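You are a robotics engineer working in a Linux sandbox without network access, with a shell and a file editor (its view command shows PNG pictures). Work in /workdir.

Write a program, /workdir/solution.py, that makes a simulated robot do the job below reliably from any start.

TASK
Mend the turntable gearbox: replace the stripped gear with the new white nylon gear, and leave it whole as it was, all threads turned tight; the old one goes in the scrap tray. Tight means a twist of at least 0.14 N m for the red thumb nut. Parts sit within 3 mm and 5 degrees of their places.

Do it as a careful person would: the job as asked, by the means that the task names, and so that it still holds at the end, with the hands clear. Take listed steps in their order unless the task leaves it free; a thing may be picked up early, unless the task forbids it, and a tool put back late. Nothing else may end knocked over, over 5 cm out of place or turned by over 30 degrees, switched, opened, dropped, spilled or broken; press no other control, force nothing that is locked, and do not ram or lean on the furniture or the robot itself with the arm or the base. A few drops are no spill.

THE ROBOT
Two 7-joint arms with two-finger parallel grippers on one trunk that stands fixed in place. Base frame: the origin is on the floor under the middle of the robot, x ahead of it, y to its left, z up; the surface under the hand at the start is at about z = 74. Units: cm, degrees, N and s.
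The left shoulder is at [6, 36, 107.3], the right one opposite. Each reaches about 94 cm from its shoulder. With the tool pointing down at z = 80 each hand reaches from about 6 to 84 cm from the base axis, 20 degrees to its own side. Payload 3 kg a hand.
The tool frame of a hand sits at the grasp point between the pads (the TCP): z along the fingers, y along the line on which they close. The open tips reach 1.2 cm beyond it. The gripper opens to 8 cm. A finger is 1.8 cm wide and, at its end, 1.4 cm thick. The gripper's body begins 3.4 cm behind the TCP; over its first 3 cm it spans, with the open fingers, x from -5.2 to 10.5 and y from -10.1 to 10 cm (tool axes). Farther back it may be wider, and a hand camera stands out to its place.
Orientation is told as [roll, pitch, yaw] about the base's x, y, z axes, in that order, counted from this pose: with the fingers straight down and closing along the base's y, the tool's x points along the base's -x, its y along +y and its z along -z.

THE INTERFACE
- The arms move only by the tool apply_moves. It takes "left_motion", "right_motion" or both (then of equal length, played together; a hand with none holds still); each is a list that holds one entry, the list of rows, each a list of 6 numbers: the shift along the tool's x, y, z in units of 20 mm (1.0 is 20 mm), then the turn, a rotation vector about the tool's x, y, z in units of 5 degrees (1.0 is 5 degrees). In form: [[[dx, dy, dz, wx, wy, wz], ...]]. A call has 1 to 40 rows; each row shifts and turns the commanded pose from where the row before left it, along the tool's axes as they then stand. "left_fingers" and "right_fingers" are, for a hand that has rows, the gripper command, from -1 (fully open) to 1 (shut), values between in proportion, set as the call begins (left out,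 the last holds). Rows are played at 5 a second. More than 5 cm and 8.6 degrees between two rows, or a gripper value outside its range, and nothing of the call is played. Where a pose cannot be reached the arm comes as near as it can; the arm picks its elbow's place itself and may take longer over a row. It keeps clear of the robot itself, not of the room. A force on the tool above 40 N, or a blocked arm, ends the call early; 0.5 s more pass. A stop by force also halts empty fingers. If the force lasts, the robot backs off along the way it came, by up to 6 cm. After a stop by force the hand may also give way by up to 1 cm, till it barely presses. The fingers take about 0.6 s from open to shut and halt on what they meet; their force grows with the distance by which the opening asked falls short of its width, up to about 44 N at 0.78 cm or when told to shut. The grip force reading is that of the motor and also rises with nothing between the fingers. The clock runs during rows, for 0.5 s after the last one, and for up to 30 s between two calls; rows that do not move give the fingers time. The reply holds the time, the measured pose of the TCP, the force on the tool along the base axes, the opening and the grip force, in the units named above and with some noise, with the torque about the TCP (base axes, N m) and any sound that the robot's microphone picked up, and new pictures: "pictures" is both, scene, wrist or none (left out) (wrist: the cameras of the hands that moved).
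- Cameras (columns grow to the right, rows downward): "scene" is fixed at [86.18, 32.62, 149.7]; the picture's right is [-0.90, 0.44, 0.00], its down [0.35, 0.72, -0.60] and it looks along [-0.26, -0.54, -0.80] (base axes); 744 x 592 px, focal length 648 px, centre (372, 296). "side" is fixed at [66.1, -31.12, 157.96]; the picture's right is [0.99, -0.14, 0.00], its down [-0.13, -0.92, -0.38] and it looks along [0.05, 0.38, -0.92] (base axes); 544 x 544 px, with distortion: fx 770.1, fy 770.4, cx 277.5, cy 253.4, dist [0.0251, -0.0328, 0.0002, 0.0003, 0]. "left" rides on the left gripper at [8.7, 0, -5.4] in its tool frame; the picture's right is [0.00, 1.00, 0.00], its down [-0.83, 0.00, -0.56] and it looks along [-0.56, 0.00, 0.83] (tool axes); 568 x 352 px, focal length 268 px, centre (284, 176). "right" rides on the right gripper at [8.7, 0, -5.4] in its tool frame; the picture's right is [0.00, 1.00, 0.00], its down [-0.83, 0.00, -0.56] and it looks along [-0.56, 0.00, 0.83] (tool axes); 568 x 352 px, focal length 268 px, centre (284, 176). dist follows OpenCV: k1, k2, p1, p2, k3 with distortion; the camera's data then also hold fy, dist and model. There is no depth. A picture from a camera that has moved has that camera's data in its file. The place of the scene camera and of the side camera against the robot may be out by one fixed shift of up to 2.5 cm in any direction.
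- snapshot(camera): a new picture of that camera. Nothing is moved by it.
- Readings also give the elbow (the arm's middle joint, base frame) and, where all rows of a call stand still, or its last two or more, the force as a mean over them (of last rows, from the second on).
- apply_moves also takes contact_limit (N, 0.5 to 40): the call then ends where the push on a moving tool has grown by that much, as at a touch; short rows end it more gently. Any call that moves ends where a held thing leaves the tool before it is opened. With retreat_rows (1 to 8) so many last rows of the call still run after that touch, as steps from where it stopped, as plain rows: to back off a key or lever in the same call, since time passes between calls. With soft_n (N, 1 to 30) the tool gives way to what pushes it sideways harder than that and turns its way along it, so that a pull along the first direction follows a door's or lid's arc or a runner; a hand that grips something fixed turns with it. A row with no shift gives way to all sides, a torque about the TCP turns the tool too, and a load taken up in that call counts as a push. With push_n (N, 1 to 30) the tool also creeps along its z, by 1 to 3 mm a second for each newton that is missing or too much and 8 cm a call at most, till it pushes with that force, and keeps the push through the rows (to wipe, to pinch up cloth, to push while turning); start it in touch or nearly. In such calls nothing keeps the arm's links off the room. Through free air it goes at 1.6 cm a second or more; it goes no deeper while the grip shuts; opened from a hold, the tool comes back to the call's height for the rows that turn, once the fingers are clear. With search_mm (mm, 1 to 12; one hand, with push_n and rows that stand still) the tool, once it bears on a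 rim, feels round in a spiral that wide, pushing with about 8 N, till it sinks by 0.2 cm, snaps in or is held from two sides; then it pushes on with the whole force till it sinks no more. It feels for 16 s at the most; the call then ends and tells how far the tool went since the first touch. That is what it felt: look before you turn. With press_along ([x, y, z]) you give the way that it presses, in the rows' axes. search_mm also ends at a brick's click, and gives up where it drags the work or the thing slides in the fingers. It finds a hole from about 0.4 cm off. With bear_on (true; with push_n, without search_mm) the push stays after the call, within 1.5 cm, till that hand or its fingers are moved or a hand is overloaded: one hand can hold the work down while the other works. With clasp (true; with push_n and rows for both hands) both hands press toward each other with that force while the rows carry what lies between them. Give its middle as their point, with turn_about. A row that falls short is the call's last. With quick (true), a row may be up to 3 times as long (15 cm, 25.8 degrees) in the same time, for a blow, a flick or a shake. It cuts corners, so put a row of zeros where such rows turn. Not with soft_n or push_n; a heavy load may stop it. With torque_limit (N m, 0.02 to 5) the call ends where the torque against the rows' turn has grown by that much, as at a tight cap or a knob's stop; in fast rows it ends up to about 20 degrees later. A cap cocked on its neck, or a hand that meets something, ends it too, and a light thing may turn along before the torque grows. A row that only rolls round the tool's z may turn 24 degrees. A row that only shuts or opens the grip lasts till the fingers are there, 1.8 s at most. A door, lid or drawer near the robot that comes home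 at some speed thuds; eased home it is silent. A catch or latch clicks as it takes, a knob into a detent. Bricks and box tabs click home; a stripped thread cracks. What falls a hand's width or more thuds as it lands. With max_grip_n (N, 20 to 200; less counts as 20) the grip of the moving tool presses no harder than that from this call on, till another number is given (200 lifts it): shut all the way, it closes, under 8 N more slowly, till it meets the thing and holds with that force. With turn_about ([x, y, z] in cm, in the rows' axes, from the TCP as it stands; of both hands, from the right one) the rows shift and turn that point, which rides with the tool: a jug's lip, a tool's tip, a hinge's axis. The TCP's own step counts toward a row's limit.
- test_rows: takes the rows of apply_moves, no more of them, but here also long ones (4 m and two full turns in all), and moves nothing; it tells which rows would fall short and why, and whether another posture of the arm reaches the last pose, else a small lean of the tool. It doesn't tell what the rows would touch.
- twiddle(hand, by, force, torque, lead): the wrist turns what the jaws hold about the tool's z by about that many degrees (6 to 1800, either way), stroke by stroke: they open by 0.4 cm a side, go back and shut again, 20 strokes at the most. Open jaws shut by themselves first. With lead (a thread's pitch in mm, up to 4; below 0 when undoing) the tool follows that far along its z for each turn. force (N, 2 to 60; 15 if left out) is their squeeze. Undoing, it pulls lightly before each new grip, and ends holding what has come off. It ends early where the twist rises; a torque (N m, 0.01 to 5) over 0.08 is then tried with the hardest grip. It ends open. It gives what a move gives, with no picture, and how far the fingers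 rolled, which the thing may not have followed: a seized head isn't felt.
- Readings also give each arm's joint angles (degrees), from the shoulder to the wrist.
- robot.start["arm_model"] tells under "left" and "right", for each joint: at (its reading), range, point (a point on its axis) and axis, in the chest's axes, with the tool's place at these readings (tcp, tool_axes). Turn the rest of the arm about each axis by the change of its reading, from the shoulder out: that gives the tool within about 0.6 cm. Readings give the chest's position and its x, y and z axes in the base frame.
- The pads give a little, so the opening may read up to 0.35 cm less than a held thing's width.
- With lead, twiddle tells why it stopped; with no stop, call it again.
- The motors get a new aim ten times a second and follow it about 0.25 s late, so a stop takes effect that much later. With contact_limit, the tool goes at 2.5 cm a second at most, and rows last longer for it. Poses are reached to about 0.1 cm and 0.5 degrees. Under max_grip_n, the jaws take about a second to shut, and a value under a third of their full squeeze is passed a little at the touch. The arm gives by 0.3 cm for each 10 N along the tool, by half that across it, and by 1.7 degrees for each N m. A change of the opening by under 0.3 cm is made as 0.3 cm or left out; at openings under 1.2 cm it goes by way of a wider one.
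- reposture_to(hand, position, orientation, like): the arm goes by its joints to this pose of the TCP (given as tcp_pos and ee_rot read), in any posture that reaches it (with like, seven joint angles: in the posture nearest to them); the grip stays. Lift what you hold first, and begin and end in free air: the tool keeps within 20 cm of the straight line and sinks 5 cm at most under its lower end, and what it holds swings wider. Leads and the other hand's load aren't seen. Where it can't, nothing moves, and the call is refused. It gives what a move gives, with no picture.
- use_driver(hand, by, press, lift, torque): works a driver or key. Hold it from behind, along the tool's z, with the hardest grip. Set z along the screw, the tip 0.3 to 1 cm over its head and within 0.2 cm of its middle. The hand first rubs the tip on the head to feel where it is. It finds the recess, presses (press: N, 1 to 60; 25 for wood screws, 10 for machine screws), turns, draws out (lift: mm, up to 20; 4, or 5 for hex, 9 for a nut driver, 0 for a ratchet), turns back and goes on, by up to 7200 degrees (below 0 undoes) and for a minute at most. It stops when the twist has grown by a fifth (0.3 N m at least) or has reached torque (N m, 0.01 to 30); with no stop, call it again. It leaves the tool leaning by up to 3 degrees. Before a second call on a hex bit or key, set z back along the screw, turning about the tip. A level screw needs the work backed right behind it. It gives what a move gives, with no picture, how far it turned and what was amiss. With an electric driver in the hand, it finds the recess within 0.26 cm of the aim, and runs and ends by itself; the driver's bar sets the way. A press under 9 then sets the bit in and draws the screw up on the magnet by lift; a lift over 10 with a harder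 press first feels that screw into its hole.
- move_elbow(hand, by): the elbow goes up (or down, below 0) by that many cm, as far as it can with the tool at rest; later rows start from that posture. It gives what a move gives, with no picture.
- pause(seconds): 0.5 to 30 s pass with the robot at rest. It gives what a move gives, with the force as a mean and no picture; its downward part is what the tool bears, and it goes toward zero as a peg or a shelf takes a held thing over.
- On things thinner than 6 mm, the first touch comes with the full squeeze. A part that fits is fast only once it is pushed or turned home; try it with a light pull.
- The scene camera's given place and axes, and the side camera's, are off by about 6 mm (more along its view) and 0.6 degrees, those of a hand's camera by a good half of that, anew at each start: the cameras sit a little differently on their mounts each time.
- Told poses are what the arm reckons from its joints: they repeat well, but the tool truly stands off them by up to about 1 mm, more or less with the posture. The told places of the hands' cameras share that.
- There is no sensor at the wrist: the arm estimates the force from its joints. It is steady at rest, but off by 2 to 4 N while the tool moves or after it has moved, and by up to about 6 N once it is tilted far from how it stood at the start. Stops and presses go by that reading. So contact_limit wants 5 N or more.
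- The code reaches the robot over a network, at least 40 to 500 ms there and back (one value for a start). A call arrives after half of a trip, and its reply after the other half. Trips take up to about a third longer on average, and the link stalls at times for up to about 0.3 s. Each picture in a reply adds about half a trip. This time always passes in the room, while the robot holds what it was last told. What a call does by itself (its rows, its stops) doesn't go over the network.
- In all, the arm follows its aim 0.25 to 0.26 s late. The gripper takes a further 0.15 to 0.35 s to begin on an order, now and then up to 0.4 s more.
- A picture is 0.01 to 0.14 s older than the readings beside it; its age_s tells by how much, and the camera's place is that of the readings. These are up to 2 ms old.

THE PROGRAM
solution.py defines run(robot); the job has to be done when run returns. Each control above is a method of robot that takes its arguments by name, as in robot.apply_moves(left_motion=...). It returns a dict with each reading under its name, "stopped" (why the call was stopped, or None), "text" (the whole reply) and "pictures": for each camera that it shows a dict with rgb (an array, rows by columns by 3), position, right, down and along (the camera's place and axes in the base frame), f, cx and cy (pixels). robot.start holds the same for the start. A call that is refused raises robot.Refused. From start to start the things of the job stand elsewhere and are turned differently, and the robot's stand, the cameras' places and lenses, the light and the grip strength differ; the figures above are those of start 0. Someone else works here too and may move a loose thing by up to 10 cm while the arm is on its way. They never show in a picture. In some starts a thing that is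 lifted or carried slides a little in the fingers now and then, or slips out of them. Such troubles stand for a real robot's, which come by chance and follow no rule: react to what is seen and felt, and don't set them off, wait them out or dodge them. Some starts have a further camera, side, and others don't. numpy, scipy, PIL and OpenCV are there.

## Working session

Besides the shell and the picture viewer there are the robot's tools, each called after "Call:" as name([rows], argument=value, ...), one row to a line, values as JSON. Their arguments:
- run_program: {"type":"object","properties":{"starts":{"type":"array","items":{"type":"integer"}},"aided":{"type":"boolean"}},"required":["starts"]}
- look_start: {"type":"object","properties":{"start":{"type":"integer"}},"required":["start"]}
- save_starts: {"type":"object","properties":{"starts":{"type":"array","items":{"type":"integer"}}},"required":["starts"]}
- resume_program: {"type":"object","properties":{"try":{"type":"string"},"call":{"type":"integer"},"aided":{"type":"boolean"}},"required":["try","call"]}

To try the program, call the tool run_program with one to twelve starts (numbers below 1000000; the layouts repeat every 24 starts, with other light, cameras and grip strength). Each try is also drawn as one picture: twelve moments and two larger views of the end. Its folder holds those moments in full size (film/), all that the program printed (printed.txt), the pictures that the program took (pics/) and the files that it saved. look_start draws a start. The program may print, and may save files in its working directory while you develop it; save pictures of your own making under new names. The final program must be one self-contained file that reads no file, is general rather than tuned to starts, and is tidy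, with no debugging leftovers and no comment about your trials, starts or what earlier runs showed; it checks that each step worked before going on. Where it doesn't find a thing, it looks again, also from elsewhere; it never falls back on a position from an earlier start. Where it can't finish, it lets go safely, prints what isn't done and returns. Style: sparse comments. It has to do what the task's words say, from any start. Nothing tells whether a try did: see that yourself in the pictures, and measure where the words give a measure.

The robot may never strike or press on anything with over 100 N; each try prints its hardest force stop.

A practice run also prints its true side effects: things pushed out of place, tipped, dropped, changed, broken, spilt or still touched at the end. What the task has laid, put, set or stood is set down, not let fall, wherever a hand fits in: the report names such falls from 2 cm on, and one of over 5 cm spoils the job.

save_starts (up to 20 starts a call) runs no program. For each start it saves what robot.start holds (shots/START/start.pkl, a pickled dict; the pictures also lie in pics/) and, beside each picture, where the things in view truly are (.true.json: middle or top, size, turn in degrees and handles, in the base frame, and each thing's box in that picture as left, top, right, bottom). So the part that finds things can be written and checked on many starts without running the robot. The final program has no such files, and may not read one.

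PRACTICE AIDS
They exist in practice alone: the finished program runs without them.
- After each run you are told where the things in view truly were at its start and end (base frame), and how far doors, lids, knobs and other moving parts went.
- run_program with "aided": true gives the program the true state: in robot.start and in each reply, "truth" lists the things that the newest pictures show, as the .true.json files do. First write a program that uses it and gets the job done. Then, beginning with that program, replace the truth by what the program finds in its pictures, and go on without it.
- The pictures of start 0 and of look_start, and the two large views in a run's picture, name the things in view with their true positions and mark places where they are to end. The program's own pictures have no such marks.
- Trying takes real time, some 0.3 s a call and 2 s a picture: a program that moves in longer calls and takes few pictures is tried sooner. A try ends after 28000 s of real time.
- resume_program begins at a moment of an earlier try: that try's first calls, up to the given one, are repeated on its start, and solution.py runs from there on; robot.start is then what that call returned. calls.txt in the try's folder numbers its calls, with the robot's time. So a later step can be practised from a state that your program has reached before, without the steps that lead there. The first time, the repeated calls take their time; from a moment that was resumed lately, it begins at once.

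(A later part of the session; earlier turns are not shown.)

Call:
run_program(starts=[0,2,6], aided=true)

```text
start 0: the program ran to its end; ended at 567 s after 321 calls; force stops 2, the hardest at 50 N; side effects: drive cover is still touched; picture: runs/025_start0/film.png
truly, at the start (base frame, cm): gearbox case middle [79.3, -4.3, 77.4], turned 3.0 degrees; brass gear middle [76.4, -6.3, 78.4], turned 3.0 degrees; white nylon gear middle [76.8, 10.8, 75.0], turned -8.0 degrees; black gear middle [83.1, -5.9, 78.4], turned 3.0 degrees; gearbox cover middle [79.4, -6.1, 79.8], turned 3.0 degrees; red thumb nut middle [72.2, -6.5, 80.9], turned 3.0 degrees; red thumb nut middle [86.6, -5.8, 80.9], turned 3.0 degrees; stripped gear middle [79.7, -6.1, 78.4], turned 3.0 degrees; scrap tray top [79.2, -19.2, 74.4], turned -90.0 degrees; blue t-shirt middle [74.5, 28.4, 76.6], its own corners (two of the hem, then the upper outer ends) [[65.7, 33.1, 74.2], [77.3, 21.3, 74.2], [79.2, 23.5, 75.6], [72.3, 35.8, 74.1]], the middle of its top edge [85.2, 22.0, 74.8], 20% lying open; rack jaw middle [88.5, 7.5, 76.5], turned 165.0 degrees; orange t-shirt middle [76.5, -36.5, 76.6], its own corners (two of the hem, then the upper outer ends) [[77.9, -26.6, 74.2], [70.8, -41.6, 74.2], [73.5, -42.6, 75.6], [82.7, -31.9, 74.1]], the middle of its top edge [74.1, -48.8, 74.8], 20% lying open; scrap tray middle [79.2, -19.2, 75.4], turned -90.0 degrees
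truly, at the end (base frame, cm): gearbox case middle [69.9, -4.7, 77.4], turned 5.0 degrees; brass gear middle [67.1, -6.8, 78.4], turned 6.0 degrees; white nylon gear middle [61.8, 15.3, 75.0], turned -54.0 degrees; black gear middle [73.7, -6.1, 78.4], turned 6.0 degrees; gearbox cover middle [60.9, 32.2, 85.9], turned 68.0 degrees; red thumb nut middle [62.8, -15.7, 74.8], turned -98.0 degrees; red thumb nut middle [66.7, 8.9, 74.8], turned 129.0 degrees; stripped gear middle [79.1, -19.1, 75.4], turned -76.0 degrees; scrap tray top [79.2, -19.2, 74.4], turned -90.0 degrees; blue t-shirt middle [74.5, 28.4, 76.6], its own corners (two of the hem, then the upper outer ends) [[65.7, 33.1, 74.2], [77.3, 21.3, 74.2], [79.2, 23.5, 75.6], [72.3, 35.8, 74.1]], the middle of its top edge [85.2, 22.0, 74.8], 20% lying open; folded teal t-shirt middle [73.4, 53.1, 77.1], turned -89.0 degrees; folded teal t-shirt middle [73.7, 52.3, 75.0], turned -91.0 degrees; orange t-shirt middle [76.5, -36.5, 76.6], its own corners (two of the hem, then the upper outer ends) [[77.9, -26.6, 74.2], [70.8, -41.6, 74.2], [73.5, -42.6, 75.6], [82.7, -31.9, 74.1]], the middle of its top edge [74.1, -48.8, 74.8], 20% lying open; rack jaw middle [88.5, 7.5, 76.5], turned 165.0 degrees; scrap tray middle [79.2, -19.2, 75.4], turned -90.0 degrees
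T#316 sight: the right hand was stopped: stopped in row 22 (right hand): the force 
T#317 sight: the right hand fell short of its aim
T#318 sight: the right hand was stopped: stopped in row 2 (right hand): the force o
Not done: fit the new gear (the right hand was stopped: stopped in row 2 (right hand): the force on the tool passed its limit at 50 N (the readings are from after the stop) (hand on the other arm); the commanded pose is now the measured one)

start 2: the program ran to its end; ended at 1321 s after 490 calls; force stops 0; side effects: none; picture: runs/025_start2/film.png
truly, at the start (base frame, cm): gearbox case middle [66.8, -0.7, 77.4], turned -14.0 degrees; brass gear middle [63.4, -1.7, 78.4], turned -14.0 degrees; white nylon gear middle [75.5, 11.2, 75.0], turned 19.0 degrees; black gear middle [70.0, -3.3, 78.4], turned -14.0 degrees; gearbox cover middle [66.4, -2.5, 79.8], turned -14.0 degrees; red thumb nut middle [59.4, -0.8, 80.9], turned -14.0 degrees; red thumb nut middle [73.4, -4.1, 80.9], turned -14.0 degrees; stripped gear middle [66.7, -2.5, 78.4], turned -14.0 degrees; scrap tray top [70.7, -14.8, 74.4], turned 15.0 degrees; orange t-shirt middle [76.5, -36.5, 76.6], its own corners (two of the hem, then the upper outer ends) [[77.9, -26.6, 74.2], [70.8, -41.6, 74.2], [73.5, -42.6, 75.6], [82.7, -31.9, 74.1]], the middle of its top edge [74.1, -48.8, 74.8], 20% lying open; scrap tray middle [70.7, -14.8, 75.4], turned 15.0 degrees; blue t-shirt middle [74.5, 28.4, 76.6], its own corners (two of the hem, then the upper outer ends) [[65.7, 33.1, 74.2], [77.3, 21.3, 74.2], [79.2, 23.5, 75.6], [72.3, 35.8, 74.1]], the middle of its top edge [85.2, 22.0, 74.8], 20% lying open; rack jaw middle [88.5, 7.5, 76.5], turned 165.0 degrees
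truly, at the end (base frame, cm): gearbox case middle [66.9, -0.5, 77.4], turned -15.0 degrees; brass gear middle [63.5, -1.5, 78.4], turned -14.0 degrees; white nylon gear middle [66.7, -2.3, 78.4], turned -76.0 degrees; black gear middle [69.9, -3.2, 78.4], turned -15.0 degrees; gearbox cover middle [66.4, -2.3, 79.8], turned -15.0 degrees; red thumb nut middle [59.4, -0.4, 80.9], turned -38.0 degrees; red thumb nut middle [73.3, -4.1, 80.9], turned -41.0 degrees; stripped gear middle [70.9, -14.7, 75.4], turned 93.0 degrees; scrap tray top [70.7, -14.8, 74.4], turned 15.0 degrees; blue t-shirt middle [74.5, 28.4, 76.6], its own corners (two of the hem, then the upper outer ends) [[65.7, 33.1, 74.2], [77.3, 21.3, 74.2], [79.2, 23.5, 75.6], [72.3, 35.8, 74.1]], the middle of its top edge [85.2, 22.0, 74.8], 20% lying open; orange t-shirt middle [76.5, -36.5, 76.6], its own corners (two of the hem, then the upper outer ends) [[77.9, -26.6, 74.2], [70.8, -41.6, 74.2], [73.5, -42.6, 75.6], [82.7, -31.9, 74.1]], the middle of its top edge [74.1, -48.8, 74.8], 20% lying open; folded teal t-shirt middle [73.4, 53.1, 77.1], turned -89.0 degrees; scrap tray middle [70.7, -14.8, 75.4], turned 15.0 degrees; folded teal t-shirt middle [73.7, 52.3, 75.0], turned -91.0 degrees
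T#307 locate: the left hand fell short of its aim

start 6: the program ran to its end; ended at 1084 s after 485 calls; force stops 0; side effects: none; picture: runs/025_start6/film.png
truly, at the start (base frame, cm): gearbox case middle [69.3, 9.8, 77.4], turned 3.0 degrees; brass gear middle [66.4, 7.9, 78.4], turned 3.0 degrees; white nylon gear middle [79.7, 22.9, 75.0], turned -24.0 degrees; black gear middle [73.1, 8.2, 78.4], turned 3.0 degrees; gearbox cover middle [69.4, 8.0, 79.8], turned 3.0 degrees; red thumb nut middle [62.2, 7.7, 80.9], turned 3.0 degrees; red thumb nut middle [76.6, 8.3, 80.9], turned 3.0 degrees; stripped gear middle [69.7, 8.0, 78.4], turned 3.0 degrees; scrap tray top [77.7, -6.1, 74.4], turned 83.0 degrees; orange t-shirt middle [76.5, -26.5, 76.6], its own corners (two of the hem, then the upper outer ends) [[77.9, -16.6, 74.2], [70.8, -31.6, 74.2], [73.5, -32.6, 75.6], [82.7, -21.9, 74.1]], the middle of its top edge [74.1, -38.8, 74.8], 20% lying open; blue t-shirt middle [74.5, 38.4, 76.6], its own corners (two of the hem, then the upper outer ends) [[65.7, 43.1, 74.2], [77.3, 31.3, 74.2], [79.2, 33.5, 75.6], [72.3, 45.8, 74.1]], the middle of its top edge [85.2, 32.0, 74.8], 20% lying open; scrap tray middle [77.7, -6.1, 75.4], turned 83.0 degrees
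truly, at the end (base frame, cm): gearbox case middle [69.4, 9.9, 77.4], turned 1.0 degrees; brass gear middle [66.5, 8.0, 78.4], turned 1.0 degrees; white nylon gear middle [69.8, 8.1, 78.4], turned -98.0 degrees; black gear middle [73.1, 8.2, 78.4], turned 1.0 degrees; gearbox cover middle [69.5, 8.1, 79.8], turned 1.0 degrees; red thumb nut middle [62.3, 7.9, 80.9], turned -11.0 degrees; red thumb nut middle [76.7, 8.2, 80.9], turned -148.0 degrees; stripped gear middle [78.5, -6.0, 75.4], turned 8.0 degrees; scrap tray top [77.7, -6.1, 74.4], turned 83.0 degrees; blue t-shirt middle [74.5, 38.4, 76.6], its own corners (two of the hem, then the upper outer ends) [[65.7, 43.1, 74.2], [77.3, 31.3, 74.2], [79.2, 33.5, 75.6], [72.3, 45.8, 74.1]], the middle of its top edge [85.2, 32.0, 74.8], 20% lying open; orange t-shirt middle [76.5, -26.5, 76.6], its own corners (two of the hem, then the upper outer ends) [[77.9, -16.6, 74.2], [70.8, -31.6, 74.2], [73.5, -32.6, 75.6], [82.7, -21.9, 74.1]], the middle of its top edge [74.1, -38.8, 74.8], 20% lying open; folded teal t-shirt middle [73.4, 63.1, 77.1], turned -89.0 degrees; folded teal t-shirt middle [73.7, 62.3, 75.0], turned -91.0 degrees
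```

```bash
cd /workdir; ls; wc -l src/*.py; cat src/a_see.py
```

```text
__pycache__
dev
pics
runs
shots
solution.py
src
start0
summ.py
summ.txt
v
  303 src/a_see.py
  257 src/b_move.py
  476 src/c_job.py
  101 src/z_dev.py
 1137 total
"""Replace the stripped gear of the turntable gearbox. Units: cm, degrees, N."""
import itertools
import re
from collections import deque, namedtuple

import cv2
import numpy as np
from scipy.spatial.transform import Rotation

TABLE = 74.0

# Places along the gearbox from its middle, and heights above the table.
STUDS, AXLE = (-7.2, 7.2), 0.3
DECK, COVER_Z, NUT_Z = 3.4, 5.5, 6.1
TEETH = 36
HUB_Z, DISC_Z = 1.9, 0.7


# ---------------------------------------------------------------- geometry

def wrap(angle, middle=0.0, period=360.0):
    return (angle - middle + period / 2) % period - period / 2 + middle


def heading(v):
    return float(np.degrees(np.arctan2(v[1], v[0])))


def turned(yaw, pitch=0.0, roll=0.0):
    return Rotation.from_euler('xyz', [roll, pitch, yaw], degrees=True).as_matrix()


def pose_at(xy, z=TABLE, yaw=0.0):
    """A pose is x, y, z, yaw, pitch, roll."""
    return np.array([xy[0], xy[1], z, yaw, 0.0, 0.0])


def placed(points, pose):
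    return np.asarray(points, float) @ turned(*pose[3:]).T + pose[:3]


def along(pose, x, y=0.0):
    return placed([x, y, 0.0], pose)[:2]


def gap(a, b):
    return float(np.hypot(a[0] - b[0], a[1] - b[1]))


def cylinder(radius, *heights, x=0.0):
    t = np.linspace(0, 2 * np.pi, 48, endpoint=False)
    return np.array([[x + radius * np.cos(a), radius * np.sin(a), z] for z in heights for a in t])


def rounded_box(length, width, height, radius):
    rays = np.array([v for v in itertools.product((0, 1, 2), repeat=3) if any(v)], float)
    corner = np.array([length, width, height]) / 2 - radius + radius * rays / np.linalg.norm(rays, axis=1)[:, None]
    return np.vstack([corner * s for s in itertools.product((-1, 1), repeat=3)]) + [0, 0, height / 2]


def plate(length, width, height, radius):
    return np.vstack([cylinder(radius, 0, height) + [sx * (length / 2 - radius), sy * (width / 2 - radius), 0]
                      for sx in (-1, 1) for sy in (-1, 1)])


# ---------------------------------------------------------------- seeing

# A convex solid, the picture channel in which it stands out, and its colour class.
Shape = namedtuple('Shape', 'points channel colour')

BODY = [Shape(rounded_box(17.0, 6.8, DECK - 0.11, 0.41) + [0, 0, 0.11], 'cool', 'cool')]
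NUT = [Shape(cylinder(1.065, 0.55, 1.44), 'warm', 'red'), Shape(cylinder(0.6, 0, 0.55), 'warm', 'red')]
TRAY = [Shape(plate(11.0, 8.5, 2.8, 0.8), 'warm', 'red')]
BORE = [Shape(cylinder(0.25, HUB_Z), 'dark', None)]


def seated_nut(stud):
    return [shape._replace(points=shape.points + [stud, 0, NUT_Z]) for shape in NUT]


class Eye:
    """What is learnt about a hand's camera: the table's colour in it, and how it sits on its mount."""

    def __init__(self):
        self.tint = None
        self.mount = np.zeros(6)


class View:
    """A picture, balanced so that the table is neutral."""

    def __init__(self, picture, eye):
        self.eye = eye
        self.origin = np.array(picture['position'], float)
        self.axes = np.array([picture['right'], picture['down'], picture['along']], float).T
        self.focal = picture['f']
        self.centre = np.array([picture['cx'], picture['cy']]) - 0.5
        rgb = cv2.GaussianBlur(picture['rgb'].astype(np.float32), (0, 0), 0.7) + 6
        self.size = np.array(rgb.shape[1::-1])
        chroma = np.log(rgb[..., ::2] / rgb[..., 1:2])
        if eye.tint is None:
            counts, *bins = np.histogram2d(*chroma.reshape(-1, 2).T, bins=20, range=[[-1, 1]] * 2)
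            warm = bins[0][:-1, None] - bins[1][None, :-1] > 0.25
            peak = np.unravel_index(np.argmax(counts * (1 + 9 * warm)), counts.shape)
            eye.tint = np.array([b[i] + 0.05 for b, i in zip(bins, peak)])
        like = (np.abs(chroma - eye.tint) < [0.1, 0.15]).all(axis=2)
        if like.mean() > 0.15:
            eye.tint = np.median(chroma[like], axis=0)
        a, b = np.moveaxis(chroma - eye.tint, 2, 0)
        green = rgb[..., 1]
        self.channels = {'warm': green * (np.exp(a) - 1), 'cool': green * (np.exp(b) - np.exp(a)), 'dark': -green}
        self.masks = {
            'wood': (np.abs(a) < 0.1) & (np.abs(b) < 0.15),
            'red': (a > 0.3) & (b > -0.13),
            'blue': (b - a > 0.62) & (b - a < 1.15),
            'cool': (b - a > 0.17) & (a < 0.02),
            'grey': (b - a > 0.25) & (b - a < 0.68) & (a < 0),
        }

    def frame(self, mount=None):
        mount = self.eye.mount if mount is None else mount
        return self.origin + self.axes @ mount[:3], self.axes @ Rotation.from_rotvec(mount[3:], degrees=True).as_matrix()

    def project(self, points, mount=None):
        origin, axes = self.frame(mount)
        q = (points - origin) @ axes
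        return self.centre + self.focal * q[..., :2] / np.maximum(q[..., 2:], 0.5)

    def hit(self, pixels, z):
        origin, axes = self.frame()
        rays = np.column_stack([(pixels - self.centre) / self.focal, np.ones(len(pixels))]) @ axes.T
        return origin + rays * ((z - origin[2]) / np.minimum(rays[:, 2], -0.05))[:, None]

    def shows(self, pixels, margin=2):
        return ((pixels > margin) & (pixels < self.size - 1 - margin)).all(axis=-1)

    def sample(self, image, pixels):
        uv = np.atleast_3d(pixels.astype(np.float32).T).T
        return cv2.remap(image.astype(np.float32), uv[..., 0], uv[..., 1], cv2.INTER_LINEAR).reshape(pixels.shape[:-1])

    def share(self, colour, points):
        return float(self.sample(self.masks[colour], self.project(np.reshape(points, (-1, 3)))).mean())

    def blobs(self, colour, z, length, width):
        """Poses of the patches of a colour that have about this size when laid on the plane z."""
        mask = cv2.morphologyEx(self.masks[colour].astype(np.uint8), cv2.MORPH_OPEN, np.ones((3, 3), np.uint8))
        mask = cv2.morphologyEx(mask, cv2.MORPH_CLOSE, np.ones((5, 5), np.uint8))
        for contour in cv2.findContours(mask, cv2.RETR_EXTERNAL, cv2.CHAIN_APPROX_NONE)[0]:
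            flat = self.hit(contour[:, 0].astype(float), z)[:, :2].astype(np.float32)
            middle, (a, b), angle = cv2.minAreaRect(flat)
            if length[0] < max(a, b) < length[1] and width[0] < min(a, b) < width[1]:
                yield pose_at(middle, yaw=angle + 90 * (a < b))

    def outline(self, shape, pose):
        """Points of a shape along its outline, their pixels and the outward normals there."""
        pixels = self.project(placed(shape.points, pose))
        hull = cv2.convexHull(pixels.astype(np.float32), returnPoints=False)[:, 0]
        hull = np.append(hull, hull[0])
        sides = np.diff(pixels[hull], axis=0)
        lengths = np.linalg.norm(sides, axis=1) + 1e-9
        ends = np.cumsum(lengths)
        marks = (np.arange(n := int(np.clip(ends[-1] / 1.5, 16, 160))) + 0.5) * ends[-1] / n
        k = np.searchsorted(ends, marks)
        t = (1 - (ends[k] - marks) / lengths[k])[:, None]
        points = shape.points[hull[k]] * (1 - t) + shape.points[hull[k + 1]] * t
        normals = sides[k, ::-1] * [1, -1] / lengths[k, None]
        return points, self.project(placed(points, pose)), normals

    def edges(self, shape, pose, reach, others=()):
        """The edges near a shape's outline where no other shape joins it, and the number of places searched."""
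        points, pixels, normals = self.outline(shape, pose)
        seen = self.shows(pixels, 4)
        for other in others:
            _, rim, out = self.outline(other, pose)
            seen &= (pixels @ out.T - (rim * out).sum(axis=1)).max(axis=1) > 2
        if not seen.any():
            return points[seen], pixels[seen], normals[seen], 0
        points, pixels, normals = points[seen], pixels[seen], normals[seen]
        steps = np.arange(-reach - 1.5, reach + 1.6, 0.5)
        lines = pixels[:, None] + steps[:, None] * normals[:, None]
        profile = self.sample(self.channels[shape.channel], lines)
        fall = (profile[:, :-4] - profile[:, 4:]) * self.shows(lines[:, 2:-2])
        rank = fall * (1 - 0.4 * (steps[2:-2] / reach) ** 2)
        if shape.colour:
            rank = rank * self.sample(self.masks[shape.colour], lines[:, 2:-2] - 2 * normals[:, None])
        k = np.clip(np.argmax(rank, axis=1), 1, fall.shape[1] - 2)
        rows = np.arange(len(k))
        before, peak, after = fall[rows, k - 1], fall[rows, k], fall[rows, k + 1]
        bend = np.minimum(before - 2 * peak + after, -1e-6)
        offset = steps[k + 2] + 0.5 * np.clip((before - after) / (2 * bend), -1.5, 1.5)
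        good = (rank[rows, k] > 5) & (np.abs(offset) < reach)
        return points[good], (pixels + offset[:, None] * normals)[good], normals[good], len(rows)


def fit(views, shapes, pose, slack, reaches=(8, 4, 2, 2), calibrate=False):
    """Move a pose, within its slack, till the shapes' outlines lie on the pictures' edges.

    Returns the pose and the share of the outlines that was matched. With calibrate, the camera's mount is fitted too.
    """
    eye = views[0].eye
    x = np.concatenate([pose, np.zeros(6)]).astype(float)
    prior, mount = x.copy(), eye.mount.copy()
    slack = np.concatenate([slack, np.repeat([0.4, 0.5], 3) * calibrate])
    free = np.flatnonzero(slack)
    score = 0.0
    for reach in reaches:
        found = [(view, *view.edges(shape, x[:6], reach, [s for s in shapes if s is not shape]))
                 for view in views for shape in shapes]
        searched = sum(f[4] for f in found)
        found = [f for f in found if len(f[1])]
        if sum(len(f[1]) for f in found) < 8:
            return x[:6], 0.0

        def misfit(x):
            return np.concatenate([
                ((view.project(placed(points, x[:6]), mount + x[6:] if calibrate else None) - pixels) * normals).sum(axis=1)
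                for view, points, pixels, normals, _ in found])

        error = misfit(x)
        slope = np.column_stack([(misfit(x + 1e-3 * np.eye(12)[i]) - error) / 1e-3 for i in free])
        step = np.zeros(len(free))
        for scale in (reach, reach / 2, reach / 3, reach / 3, reach / 3):
            weight = 1 / (1 + ((error + slope @ step) / scale) ** 2) ** 2
            step = -np.linalg.solve(slope.T @ (weight[:, None] * slope) + np.diag(slack[free] ** -2.0),
                                    slope.T @ (weight * error) + (x - prior)[free] / slack[free] ** 2)
        x[free] += step
        if calibrate:
            eye.mount = mount + x[6:]
        score = float((np.abs(error + slope @ step) < 1.2).sum() / searched)
    return x[:6], score


FLAT = np.array([2.0, 2.0, 0, 10.0, 0, 0])
ROUND = np.array([2.0, 2.0, 0, 0, 0, 0])


def find_bore(view, pose, span):
    """The pose of a gear near this one, from the dark spot in its hub, and that spot's contrast."""
    steps = np.arange(-span, span + 0.01, 0.05)
    shifts = np.array([[x, y, 0] for x in steps for y in steps])

    def darkness(radius):
        ring = placed(cylinder(radius, HUB_Z)[::4], pose)
        return view.sample(view.channels['dark'], view.project(ring + shifts[:, None]))

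    contrast = 1 - (darkness(0.1).mean(axis=1) - 1) / (np.sort(darkness(0.45), axis=1)[:, -2] - 1)
    best = np.argmax(contrast)
    pose, score = fit([view], BORE, pose + [*shifts[best], 0, 0, 0], ROUND / 10, (3, 2, 2))
    return pose, contrast[best] * (score > 0.6)


def tooth_angle(view, pose):
    """The direction of one of a gear's teeth."""
    t = np.linspace(0, 2 * np.pi, 360, endpoint=False)
    ring = np.column_stack([1.66 * np.cos(t), 1.66 * np.sin(t), np.full(len(t), DISC_Z)]) + pose[:3]
    light = -view.sample(view.channels['dark'], view.project(ring))
    return np.degrees(np.angle(np.sum((light - light.mean()) * np.exp(1j * TEETH * t)))) / TEETH


def best_of(found, least):
    found = [f for f in found if f[1] > least]
    return max(found, key=lambda f: f[1])[0] if found else None


def find_case(views, shapes):
    pose = best_of([fit([view], BODY, guess, FLAT + [0, 0, 0.5, 0, 0, 0], (12, 12, 8, 6, 4, 3, 2))
                    for view in views for guess in view.blobs('blue', TABLE + 2, (14, 25), (5, 14))], 0.5)
    if pose is None:
        return None
    pose[2] = TABLE
    motor = [[-5.0, y, 1.7] for y in (5.0, 5.5, 6.0)]
    pose = min((pose, pose + [0, 0, 0, 180, 0, 0]),
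               key=lambda p: sum(view.share('wood', placed(motor, p)) for view in views))
    return fit(views, shapes, pose, FLAT, (8, 8, 4, 4))[0]


def find_tray(views):
    return best_of([fit([view], TRAY, guess, FLAT, (10, 6, 3, 2))
                    for view in views for guess in view.blobs('red', TABLE + 1.4, (9, 17), (6, 14))], 0.35)


def new_gears(view):
    for guess in view.blobs('grey', TABLE + 0.6, (2.8, 6), (2.5, 5)):
        pose, contrast = find_bore(view, guess, 0.7)
        score = view.share('grey', placed(cylinder(1.3, DISC_Z), pose)) - view.share('grey', placed(cylinder(2.6, DISC_Z), pose))
        if score > 0.5 and contrast > 0.2:
            pose[3] = tooth_angle(view, pose)
            yield pose, score + contrast


def loose_nuts(view):
    for guess in view.blobs('red', TABLE + 1.1, (1.7, 3.8), (1.5, 3)):
        pose, score = fit([view], NUT, guess, ROUND, (6, 4, 2, 2))
        if score > 0.6:
            yield pose, score


def old_gears(view):
    return []


def covers(view):
    return []
```

```bash
cd /workdir; cat src/b_move.py; cat dev/build.sh; cat src/z_dev.py
```

```text
# ---------------------------------------------------------------- moving

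DOWN = np.diag([-1.0, 1.0, -1.0])
CLEAR = TABLE + 11.5
REACH = 78.6
SWING = 120.0

# The jaws' opening to pass a part, its width, the TCP's height over its foot, its outline and its finder.
Part = namedtuple('Part', 'name opening width height plan find')
NEW_GEAR = Part('new gear', 2.8, 1.4, 2.1, (1.8, 1.8), new_gears)
OLD_GEAR = NEW_GEAR._replace(name='stripped gear', find=old_gears)
COVER = Part('cover', 6.4, 4.38, 0.5, (8.5, 2.2), covers)
NUT_PART = Part('first nut', 3.6, 2.08, 1.5, (1.2, 1.2), loose_nuts)
NUTS = dict(zip(STUDS, (NUT_PART, NUT_PART._replace(name='second nut'))))


class Trouble(Exception):
    pass


class Hand:
    def __init__(self, robot, name):
        self.robot, self.name = robot, name
        self.side = 1 if name == 'left' else -1
        self.shoulder = np.add(robot.start['chest position'], robot.start['arm_model'][name]['point'][0])[:2]
        self.eye = Eye()
        self.holding = None
        self.unloaded = deque([0.0], 9)
        self.read(robot.start)
        self.aim = self.pose.copy()

    def read(self, reply):
        place = reply[self.name + '_tcp_pos']
        roll, pitch, yaw = reply[self.name + '_ee_rot']
        wrist = reply[self.name + '_joint angles'][6]
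        self.pose = np.array([*place, wrap(yaw, self.bearing(place) + self.side * wrist), pitch, roll])
        self.width = reply[self.name + '_grip_width']
        self.force = np.array(reply[self.name + '_force'])
        return reply

    def call(self, control, **arguments):
        try:
            return self.read(control(**arguments))
        except self.robot.Refused as refusal:
            raise Trouble('the %s hand refused: %s' % (self.name, refusal)) from None

    def bearing(self, xy):
        return heading(np.subtract(xy[:2], self.shoulder))

    def distance(self, xy):
        return gap(xy, self.shoulder)

    def mid_yaw(self, xy):
        """The yaw at which the wrist has as much room either way."""
        return self.bearing(xy) - 45 * self.side

    def yaw_along(self, xy, yaw):
        """The one of yaw and its opposite that suits the wrist, looking outward if it can."""
        return wrap(yaw, self.bearing(xy) - 20 * self.side, 180)

    def within_reach(self, xy, reach=REACH):
        return self.shoulder + (xy[:2] - self.shoulder) * min(1.0, reach / self.distance(xy))

    def play(self, poses, opening=None, **options):
        """Run through poses, one a row. Returns whether a limit among the options ended it early."""
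        for first in range(0, len(poses), 40):
            rows, last = [], self.aim
            for pose in poses[first:first + 40]:
                a, b = turned(*last[3:]) @ DOWN, turned(*pose[3:]) @ DOWN
                turn = Rotation.from_matrix(a.T @ b).as_rotvec(degrees=True)
                rows.append([float(v) for v in (*((pose[:3] - last[:3]) @ a / 2), *(turn / 5))])
                last = pose
            if opening is not None:
                options[self.name + '_fingers'] = float(1 - opening / 4)
            stopped = self.call(self.robot.apply_moves, **{self.name + '_motion': [rows]}, **options)['stopped']
            self.aim = self.pose.copy() if stopped or 'push_n' in options else np.array(last, float)
            if not (stopped or self.holding or options):
                self.unloaded.append(self.force[2])
            self.check_hold()
            if stopped and not {'contact_limit', 'torque_limit', 'push_n'} & set(options):
                raise Trouble('the %s hand was stopped: %s' % (self.name, stopped))
            if stopped:
                return True
        return False

    def check_hold(self):
        if self.holding and self.width < self.holding.width - 0.6:
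            lost, self.holding = self.holding, None
            raise Trouble('the %s slipped out of the %s hand' % (lost.name, self.name))

    def move(self, pose, step=3.0, turn=20.0, ease=False, **options):
        change = pose - self.aim
        if np.abs([*change[4:], *pose[4:]]).max() > 0.5 or np.linalg.norm(change[:3]) > 0.4:
            turn = min(turn, 8.0)
        count = max(np.linalg.norm(change[:3]) / step, np.abs(change[3:]).sum() / turn, 0.5)
        t = np.linspace(0, 1, int(np.ceil(count * (1.5 if ease else 1))) + 1)[1:]
        return self.play([self.aim + change * k for k in (t * t * (3 - 2 * t) if ease else t)], **options)

    def shift(self, dz=0.0, dyaw=0.0, **options):
        return self.move(self.aim + [0, 0, dz, dyaw, 0, 0], **options)

    def to_height(self, z, **options):
        return self.shift(z - self.aim[2], **options)

    def travel(self, pose, **options):
        """Up to a clear height, then over to a pose at least as high."""
        if self.aim[2] < CLEAR - 0.2:
            self.to_height(CLEAR, step=2.0, ease=True)
        self.move(pose, ease=True, **options)
        if np.linalg.norm(self.pose[:3] - pose[:3]) > 1.5:
            self.aim = self.pose.copy()
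            raise Trouble('the %s hand fell short of its aim' % self.name)

    def settle(self, pose, tolerance=0.025):
        """Come to a pose closely; little hops free the joints' friction."""
        self.move(pose, step=1.0)
        for _ in range(6):
            error = self.pose - pose
            if np.hypot(*error[:2]) < tolerance and abs(error[2]) < 0.08 and np.abs(error[3:]).max() < 0.3:
                break
            self.aim += 0.6 * error
            self.play([pose + [0, 0, dz, 0, 0, 0] for dz in (0.25, 0.1, 0)])

    def lower(self, z):
        """Down through what ought to be free air."""
        for _ in range(2):
            if not self.to_height(z, step=0.5, contact_limit=10) or self.pose[2] < z + 0.15:
                return
        raise Trouble('the %s hand met something on its way down' % self.name)

    def touch(self, z):
        """Down till the hand bears on something, to z at the most. Returns the height reached."""
        for _ in range(4):
            before = self.pose[2]
            if not self.to_height(z, step=0.12, contact_limit=6) or self.pose[2] > before - 0.15:
                break
        return self.pose[2]

    def jaws(self, opening, **options):
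        self.play([self.aim.copy()], opening, **options)

    def grip(self, part, force=40):
        self.jaws(0, max_grip_n=force)
        if self.width > part.width + 0.2:
            self.jaws(0)
        if abs(self.width - part.width) > 0.25:
            self.jaws(part.opening)
            raise Trouble('the %s hand missed the %s' % (self.name, part.name))
        self.holding = part

    def release(self):
        part, self.holding = self.holding, None
        self.jaws(part.opening)
        if self.width < part.opening - 0.3:
            self.jaws(part.opening)

    def is_anchored(self):
        """Lift a little: does the gearbox's weight hang on what the hand holds? If so, go back down."""
        start, pulls = self.pose[2], []
        for rise, least in ((0.4, 6.0), (0.7, 5.0), (1.0, 4.0)):
            self.to_height(start + rise, step=0.15)
            self.read(self.robot.pause(seconds=0.5))
            pulls.append(np.median(self.unloaded) - self.force[2])
            if np.mean(pulls) > least:
                self.to_height(start, step=0.2)
                return True
        return False

    def twiddle(self, **options):
        """Returns why it stopped and how far the fingers rolled."""
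        reply = self.call(self.robot.twiddle, hand=self.name, **options)
        self.aim = self.pose.copy()
        rolled = re.search(r'fingers rolled: -?([\d.]+)', reply['text'])
        return reply['stopped'] or '', float(rolled[1]) if rolled else 0.0

    def look(self):
        self.read(self.robot.pause(seconds=0.5))
        reply = self.robot.snapshot(camera=self.name)
        self.check_hold()
        return View(reply['pictures'][self.name], self.eye)

    def park(self):
        home = pose_at(self.shoulder + [42, -2 * self.side], TABLE + 24, -20 * self.side)
        if self.holding:
            home = pose_at((62, 30 * self.side), CLEAR + 1, 80)
        if np.linalg.norm(self.aim[:3] - home[:3]) > 2:
            self.travel(home)


# ---------------------------------------------------------------- room on the table

CELL, CORNER, CELLS = 0.5, np.array([35.0, -65.0]), (150, 260)
LOW, TALL = TABLE + 4.3, TABLE + 8.7
CASE_PLAN = np.array([[x, y, 0] for x in (-8.5, 8.5) for y in (-3.4, 3.4)])
MOTOR_PLAN = np.array([[x, y, 0] for x in (-6.5, -3.5) for y in (3.0, 7.0)])
COVER_PLAN = np.array([[x, y, 0] for x in (-8.5, 8.5) for y in (-2.2, 2.2)])


def paint(image, points, value):
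    cv2.fillConvexPoly(image, cv2.convexHull(np.clip(np.round(points), -2000, 2000).astype(np.int32)), value)


def cell_of(points):
    return (points[..., :2] - CORNER) / CELL


class Room:
    """Where clutter stands: all that no picture shows to be in front of bare table or of a known thing."""

    def __init__(self, views, known):
        grid = CORNER + CELL * np.moveaxis(np.indices(CELLS), 0, 2)
        empty = np.zeros((2, *CELLS), bool)
        for view in views:
            bare = cv2.morphologyEx(view.masks['wood'].astype(np.uint8), cv2.MORPH_OPEN, np.ones((3, 3), np.uint8))
            for points in known:
                paint(bare, view.project(points), 1)
            for level, z in enumerate((TABLE + 0.3, LOW)):
                empty[level] |= view.sample(bare, view.project(np.dstack([grid, np.full(CELLS, z)]))) > 0.5
        _, labels, stats, _ = cv2.connectedComponentsWithStats(empty[0].astype(np.uint8))
        top = np.zeros(CELLS, np.uint8)
        paint(top, np.argwhere(labels == 1 + np.argmax(stats[1:, cv2.CC_STAT_AREA]))[:, ::-1], 1)
        self.inland = cv2.distanceTransform(top, cv2.DIST_L2, 5) * CELL
        self.clutter = ~empty & (self.inland > 1.5)
        self.clutter[1] &= cv2.dilate(self.clutter[0].astype(np.uint8), np.ones((5, 5), np.uint8)) > 0

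    def with_things(self, low, tall=()):
        """Distances to the nearest obstacle near the table top and at the height of the gearbox's cover."""
        fields = []
        for clutter, things in zip(self.clutter, (low, tall)):
            free = (~clutter).astype(np.uint8)
            for points in things:
                paint(free, cell_of(points)[:, ::-1], 0)
            fields.append(cv2.distanceTransform(free, cv2.DIST_L2, 5) * CELL)
        return fields


def value_at(field, points):
    index = np.clip(np.round(cell_of(points)).astype(int), 0, np.array(CELLS) - 1)
    return field[index[..., 0], index[..., 1]]


def crowding(fields, spots, z, yaw, pitch, opening):
    """How far the hand would come too near to things, at each of some spots."""
    body = np.array([[x, y, 3.4] for x in np.linspace(-10.5, 5.2, 11) for y in np.linspace(-10.1, 10.1, 15)])
    weight = np.where((np.abs(body[:, 0]) > 4.5) & (np.abs(body[:, 1]) > 5), 0.15, 1.0)
    fingers = np.array([[x, s * (opening / 2 + y), h] for x in (-1, 1) for s in (-1, 1)
                        for y, h in ((0, -0.7), (1.5, -0.7), (2.8, 1.5))])
    weight = np.concatenate([weight, np.full(len(fingers), 5.0)])
    points = placed(np.vstack([body, fingers]), np.array([0, 0, z, yaw, pitch, 0]))
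    heights = points[:, 2]
    if heights[:len(body)].min() < TABLE + 0.8:
        return np.full(len(spots), np.inf)
    xy = spots[:, None, :2] + points[:, :2]
    room = np.where(heights < LOW, value_at(fields[0], xy), value_at(fields[1], xy))
    return np.maximum(1.3 - room, 0) @ (weight * (heights < TALL))
#!/bin/sh
cd /workdir
if [ "$1" = final ]; then cat src/a_see.py src/b_move.py src/c_job.py > solution.py; else cat src/a_see.py src/b_move.py src/c_job.py src/z_dev.py > solution.py; fi
python -m py_compile solution.py && wc -l solution.py


# ================= development hooks (not part of the final program) =================
import pickle as _pk, functools as _ft, traceback as _tb, time as _time, sys as _sys
np.set_printoptions(precision=2, suppress=True, linewidth=220)
_log = open('log.txt', 'w')
_S = {'n': 0, 'depth': 0, 't': 0.0, 'truth': {}, 'pic': 0, 'last': None, 'said': 0, 'job': None}
def _say(*a):
    print('  ' * _S['depth'] + ' '.join(str(x) for x in a), file=_log, flush=True)
def _note(k, kw, rep):
    h = kw.get('hand') or kw.get('camera') or ('left' if 'left_motion' in kw else 'right')
    if k == 'snapshot':
        _S['pic'] += 1; last = _S['last']; job = _S['job']
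        eye = getattr(job, h).eye if h in ('left', 'right') else None
        _pk.dump((rep['pictures'][h], last.get(h + '_tcp_pos'), last.get(h + '_ee_rot'), rep.get('truth'), last.get(h + '_grip_width'), eye and (eye.tint, eye.mount)), open('p%03d.pkl' % _S['pic'], 'wb'))
        ch, by, held = [], {}, ''
        for x in rep.get('truth') or []:
            if 'centre' in x and 'shirt' not in x['name']:
                by.setdefault(x['name'], []).append((*x['centre'], x['yaw'], x['tilt']))
                if eye and last[h + '_grasp_force'] > 8 and x['name'] in ('red thumb nut', 'white nylon gear', 'stripped gear', 'gearbox cover'):
                    ro, pi, ya = last[h + '_ee_rot']
                    d = (np.array(x['centre']) - last[h + '_tcp_pos']) @ turned(ya, pi, ro)
                    if np.linalg.norm(d) < 2.5: held = ' HELD %s %s tilt %s' % (x['name'].split()[-2], d, x['tilt'])
        for n, v in by.items():
            for x in v:
                if x not in _S['truth'].get(n, []) and n not in ('brass gear', 'black gear'):
                    ch.append('%s%s' % (n.split()[-1] if 'gear' != n.split()[-1] else n.split()[0], x))
            _S['truth'][n] = (v + [x for x in _S['truth'].get(n, []) if x not in v])[:2 if 'nut' in n else 1]
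        _say('#%d PIC %d %s%s' % (_S['n'], _S['pic'], h, held), ' '.join(ch))
        return
    if k == 'test_rows': return
    _S['last'] = rep
    ex = [l for l in rep['text'].split('\n') if not l.startswith(('left', 'right', 'chest', 'time', 'stops so far'))]
    if k != 'pause' or ex:
        o = {a: b for a, b in kw.items() if not a.endswith('motion') and a != 'hand' and np.isscalar(b)}
        _say('#%d %.0f %s %s' % (_S['n'], _S['t'], h[0], '' if k == 'apply_moves' else k), rep[h + '_tcp_pos'], rep[h + '_ee_rot'], 'F', rep[h + '_force'], 'w', rep[h + '_grip_width'], rep[h + '_grasp_force'],
             ' '.join('%s=%.2f' % (a.split('_')[-1] if 'fingers' in a else a, b) for a, b in o.items()), ' | '.join(ex).replace('the force on the tool changed by as much as was asked; the commanded pose is now the measured', 'contact')[:230])
class _Proxy:
    def __init__(s, robot):
        s.r = robot; s.start = robot.start; s.Refused = robot.Refused; _S['last'] = robot.start
    def __getattr__(s, k):
        f = getattr(s.r, k)
        def call(**kw):
            rep = f(**kw); _S['n'] += 1; _S['t'] = rep.get('time_s', _S['t'])
            try: _note(k, kw, rep)
            except Exception as e: _say('LOGERR', repr(e))
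            return rep
        return call
def _short(x):
    if isinstance(x, Hand): return x.name
    if hasattr(x, 'name'): return x.name
    if isinstance(x, View): return 'view'
    if isinstance(x, (list, tuple)): return '[..]' if len(x) > 3 else '[' + ','.join(_short(y) for y in x) + ']'
    if isinstance(x, np.ndarray) and x.size > 8: return 'arr'
    if isinstance(x, float): return '%.2f' % x
    return str(x)[:80]
def _trace(cls, name):
    f = getattr(cls, name)
    @_ft.wraps(f)
    def g(self, *a, **k):
        _S['job'] = self
        _say('>', name, *[_short(x) for x in a]); _S['depth'] += 1
        try:
            r = f(self, *a, **k)
        except Trouble as t:
            _S['depth'] -= 1
            if not getattr(t, 'said', 0):
                t.said = 1; _say('TROUBLE', name, t); _S['said'] += 1
                if _S['said'] <= 4: print('T#%d %s: %s' % (_S['n'], name, str(t)[:70]))
            raise
        except BaseException:
            _S['depth'] -= 1; raise
        _S['depth'] -= 1
        extra = ''
        if name in ('locate', 'calibrate', 'map_table'): extra = 'case %s' % self.case[[0, 1, 3]]
        if name == 'calibrate': extra += ' mounts %s %s' % (self.left.eye.mount, self.right.eye.mount)
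        if name == 'map_table': extra += ' tray %s loose %s' % (self.tray[[0, 1, 3]], {p.name: v for p, v in self.loose.items()})
        if r is not None or extra: _say('<', name, _short(r) if r is not None else '', extra)
        return r
    setattr(cls, name, g)
for _n, _f in list(vars(Job).items()):
    if callable(_f) and _n not in ('__init__', 'use', 'nearest', 'case_shapes', 'fields', 'workable', 'approach', 'holder', 'steps'):
        _trace(Job, _n)
_anch = Hand.is_anchored
def _anchored(self):
    r = _anch(self); _say('ANCHORED', r, 'base %.1f' % np.median(self.unloaded)); return r
Hand.is_anchored = _anchored
_fit = fit
def fit(views, shapes, pose, slack, reaches=(8, 4, 2, 2), calibrate=False):
    r = _fit(views, shapes, pose, slack, reaches, calibrate)
    if _sys._getframe(1).f_code.co_name in ('calibrate', 'locate') or _sys._getframe(2).f_code.co_name == 'locate':
        _say('fit', r[0], '%.2f' % r[1])
    return r
_run = run
def run(robot):
    t0 = _time.time()
    try:
        _run(_Proxy(robot))
    except Exception:
        print('CRASH', _tb.format_exc()[-160:]); _say(_tb.format_exc())
    _say('END sim %.0f real %.0f calls %d pics %d troubles %d' % (_S['t'], _time.time() - t0, _S['n'], _S['pic'], _S['said']))
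```

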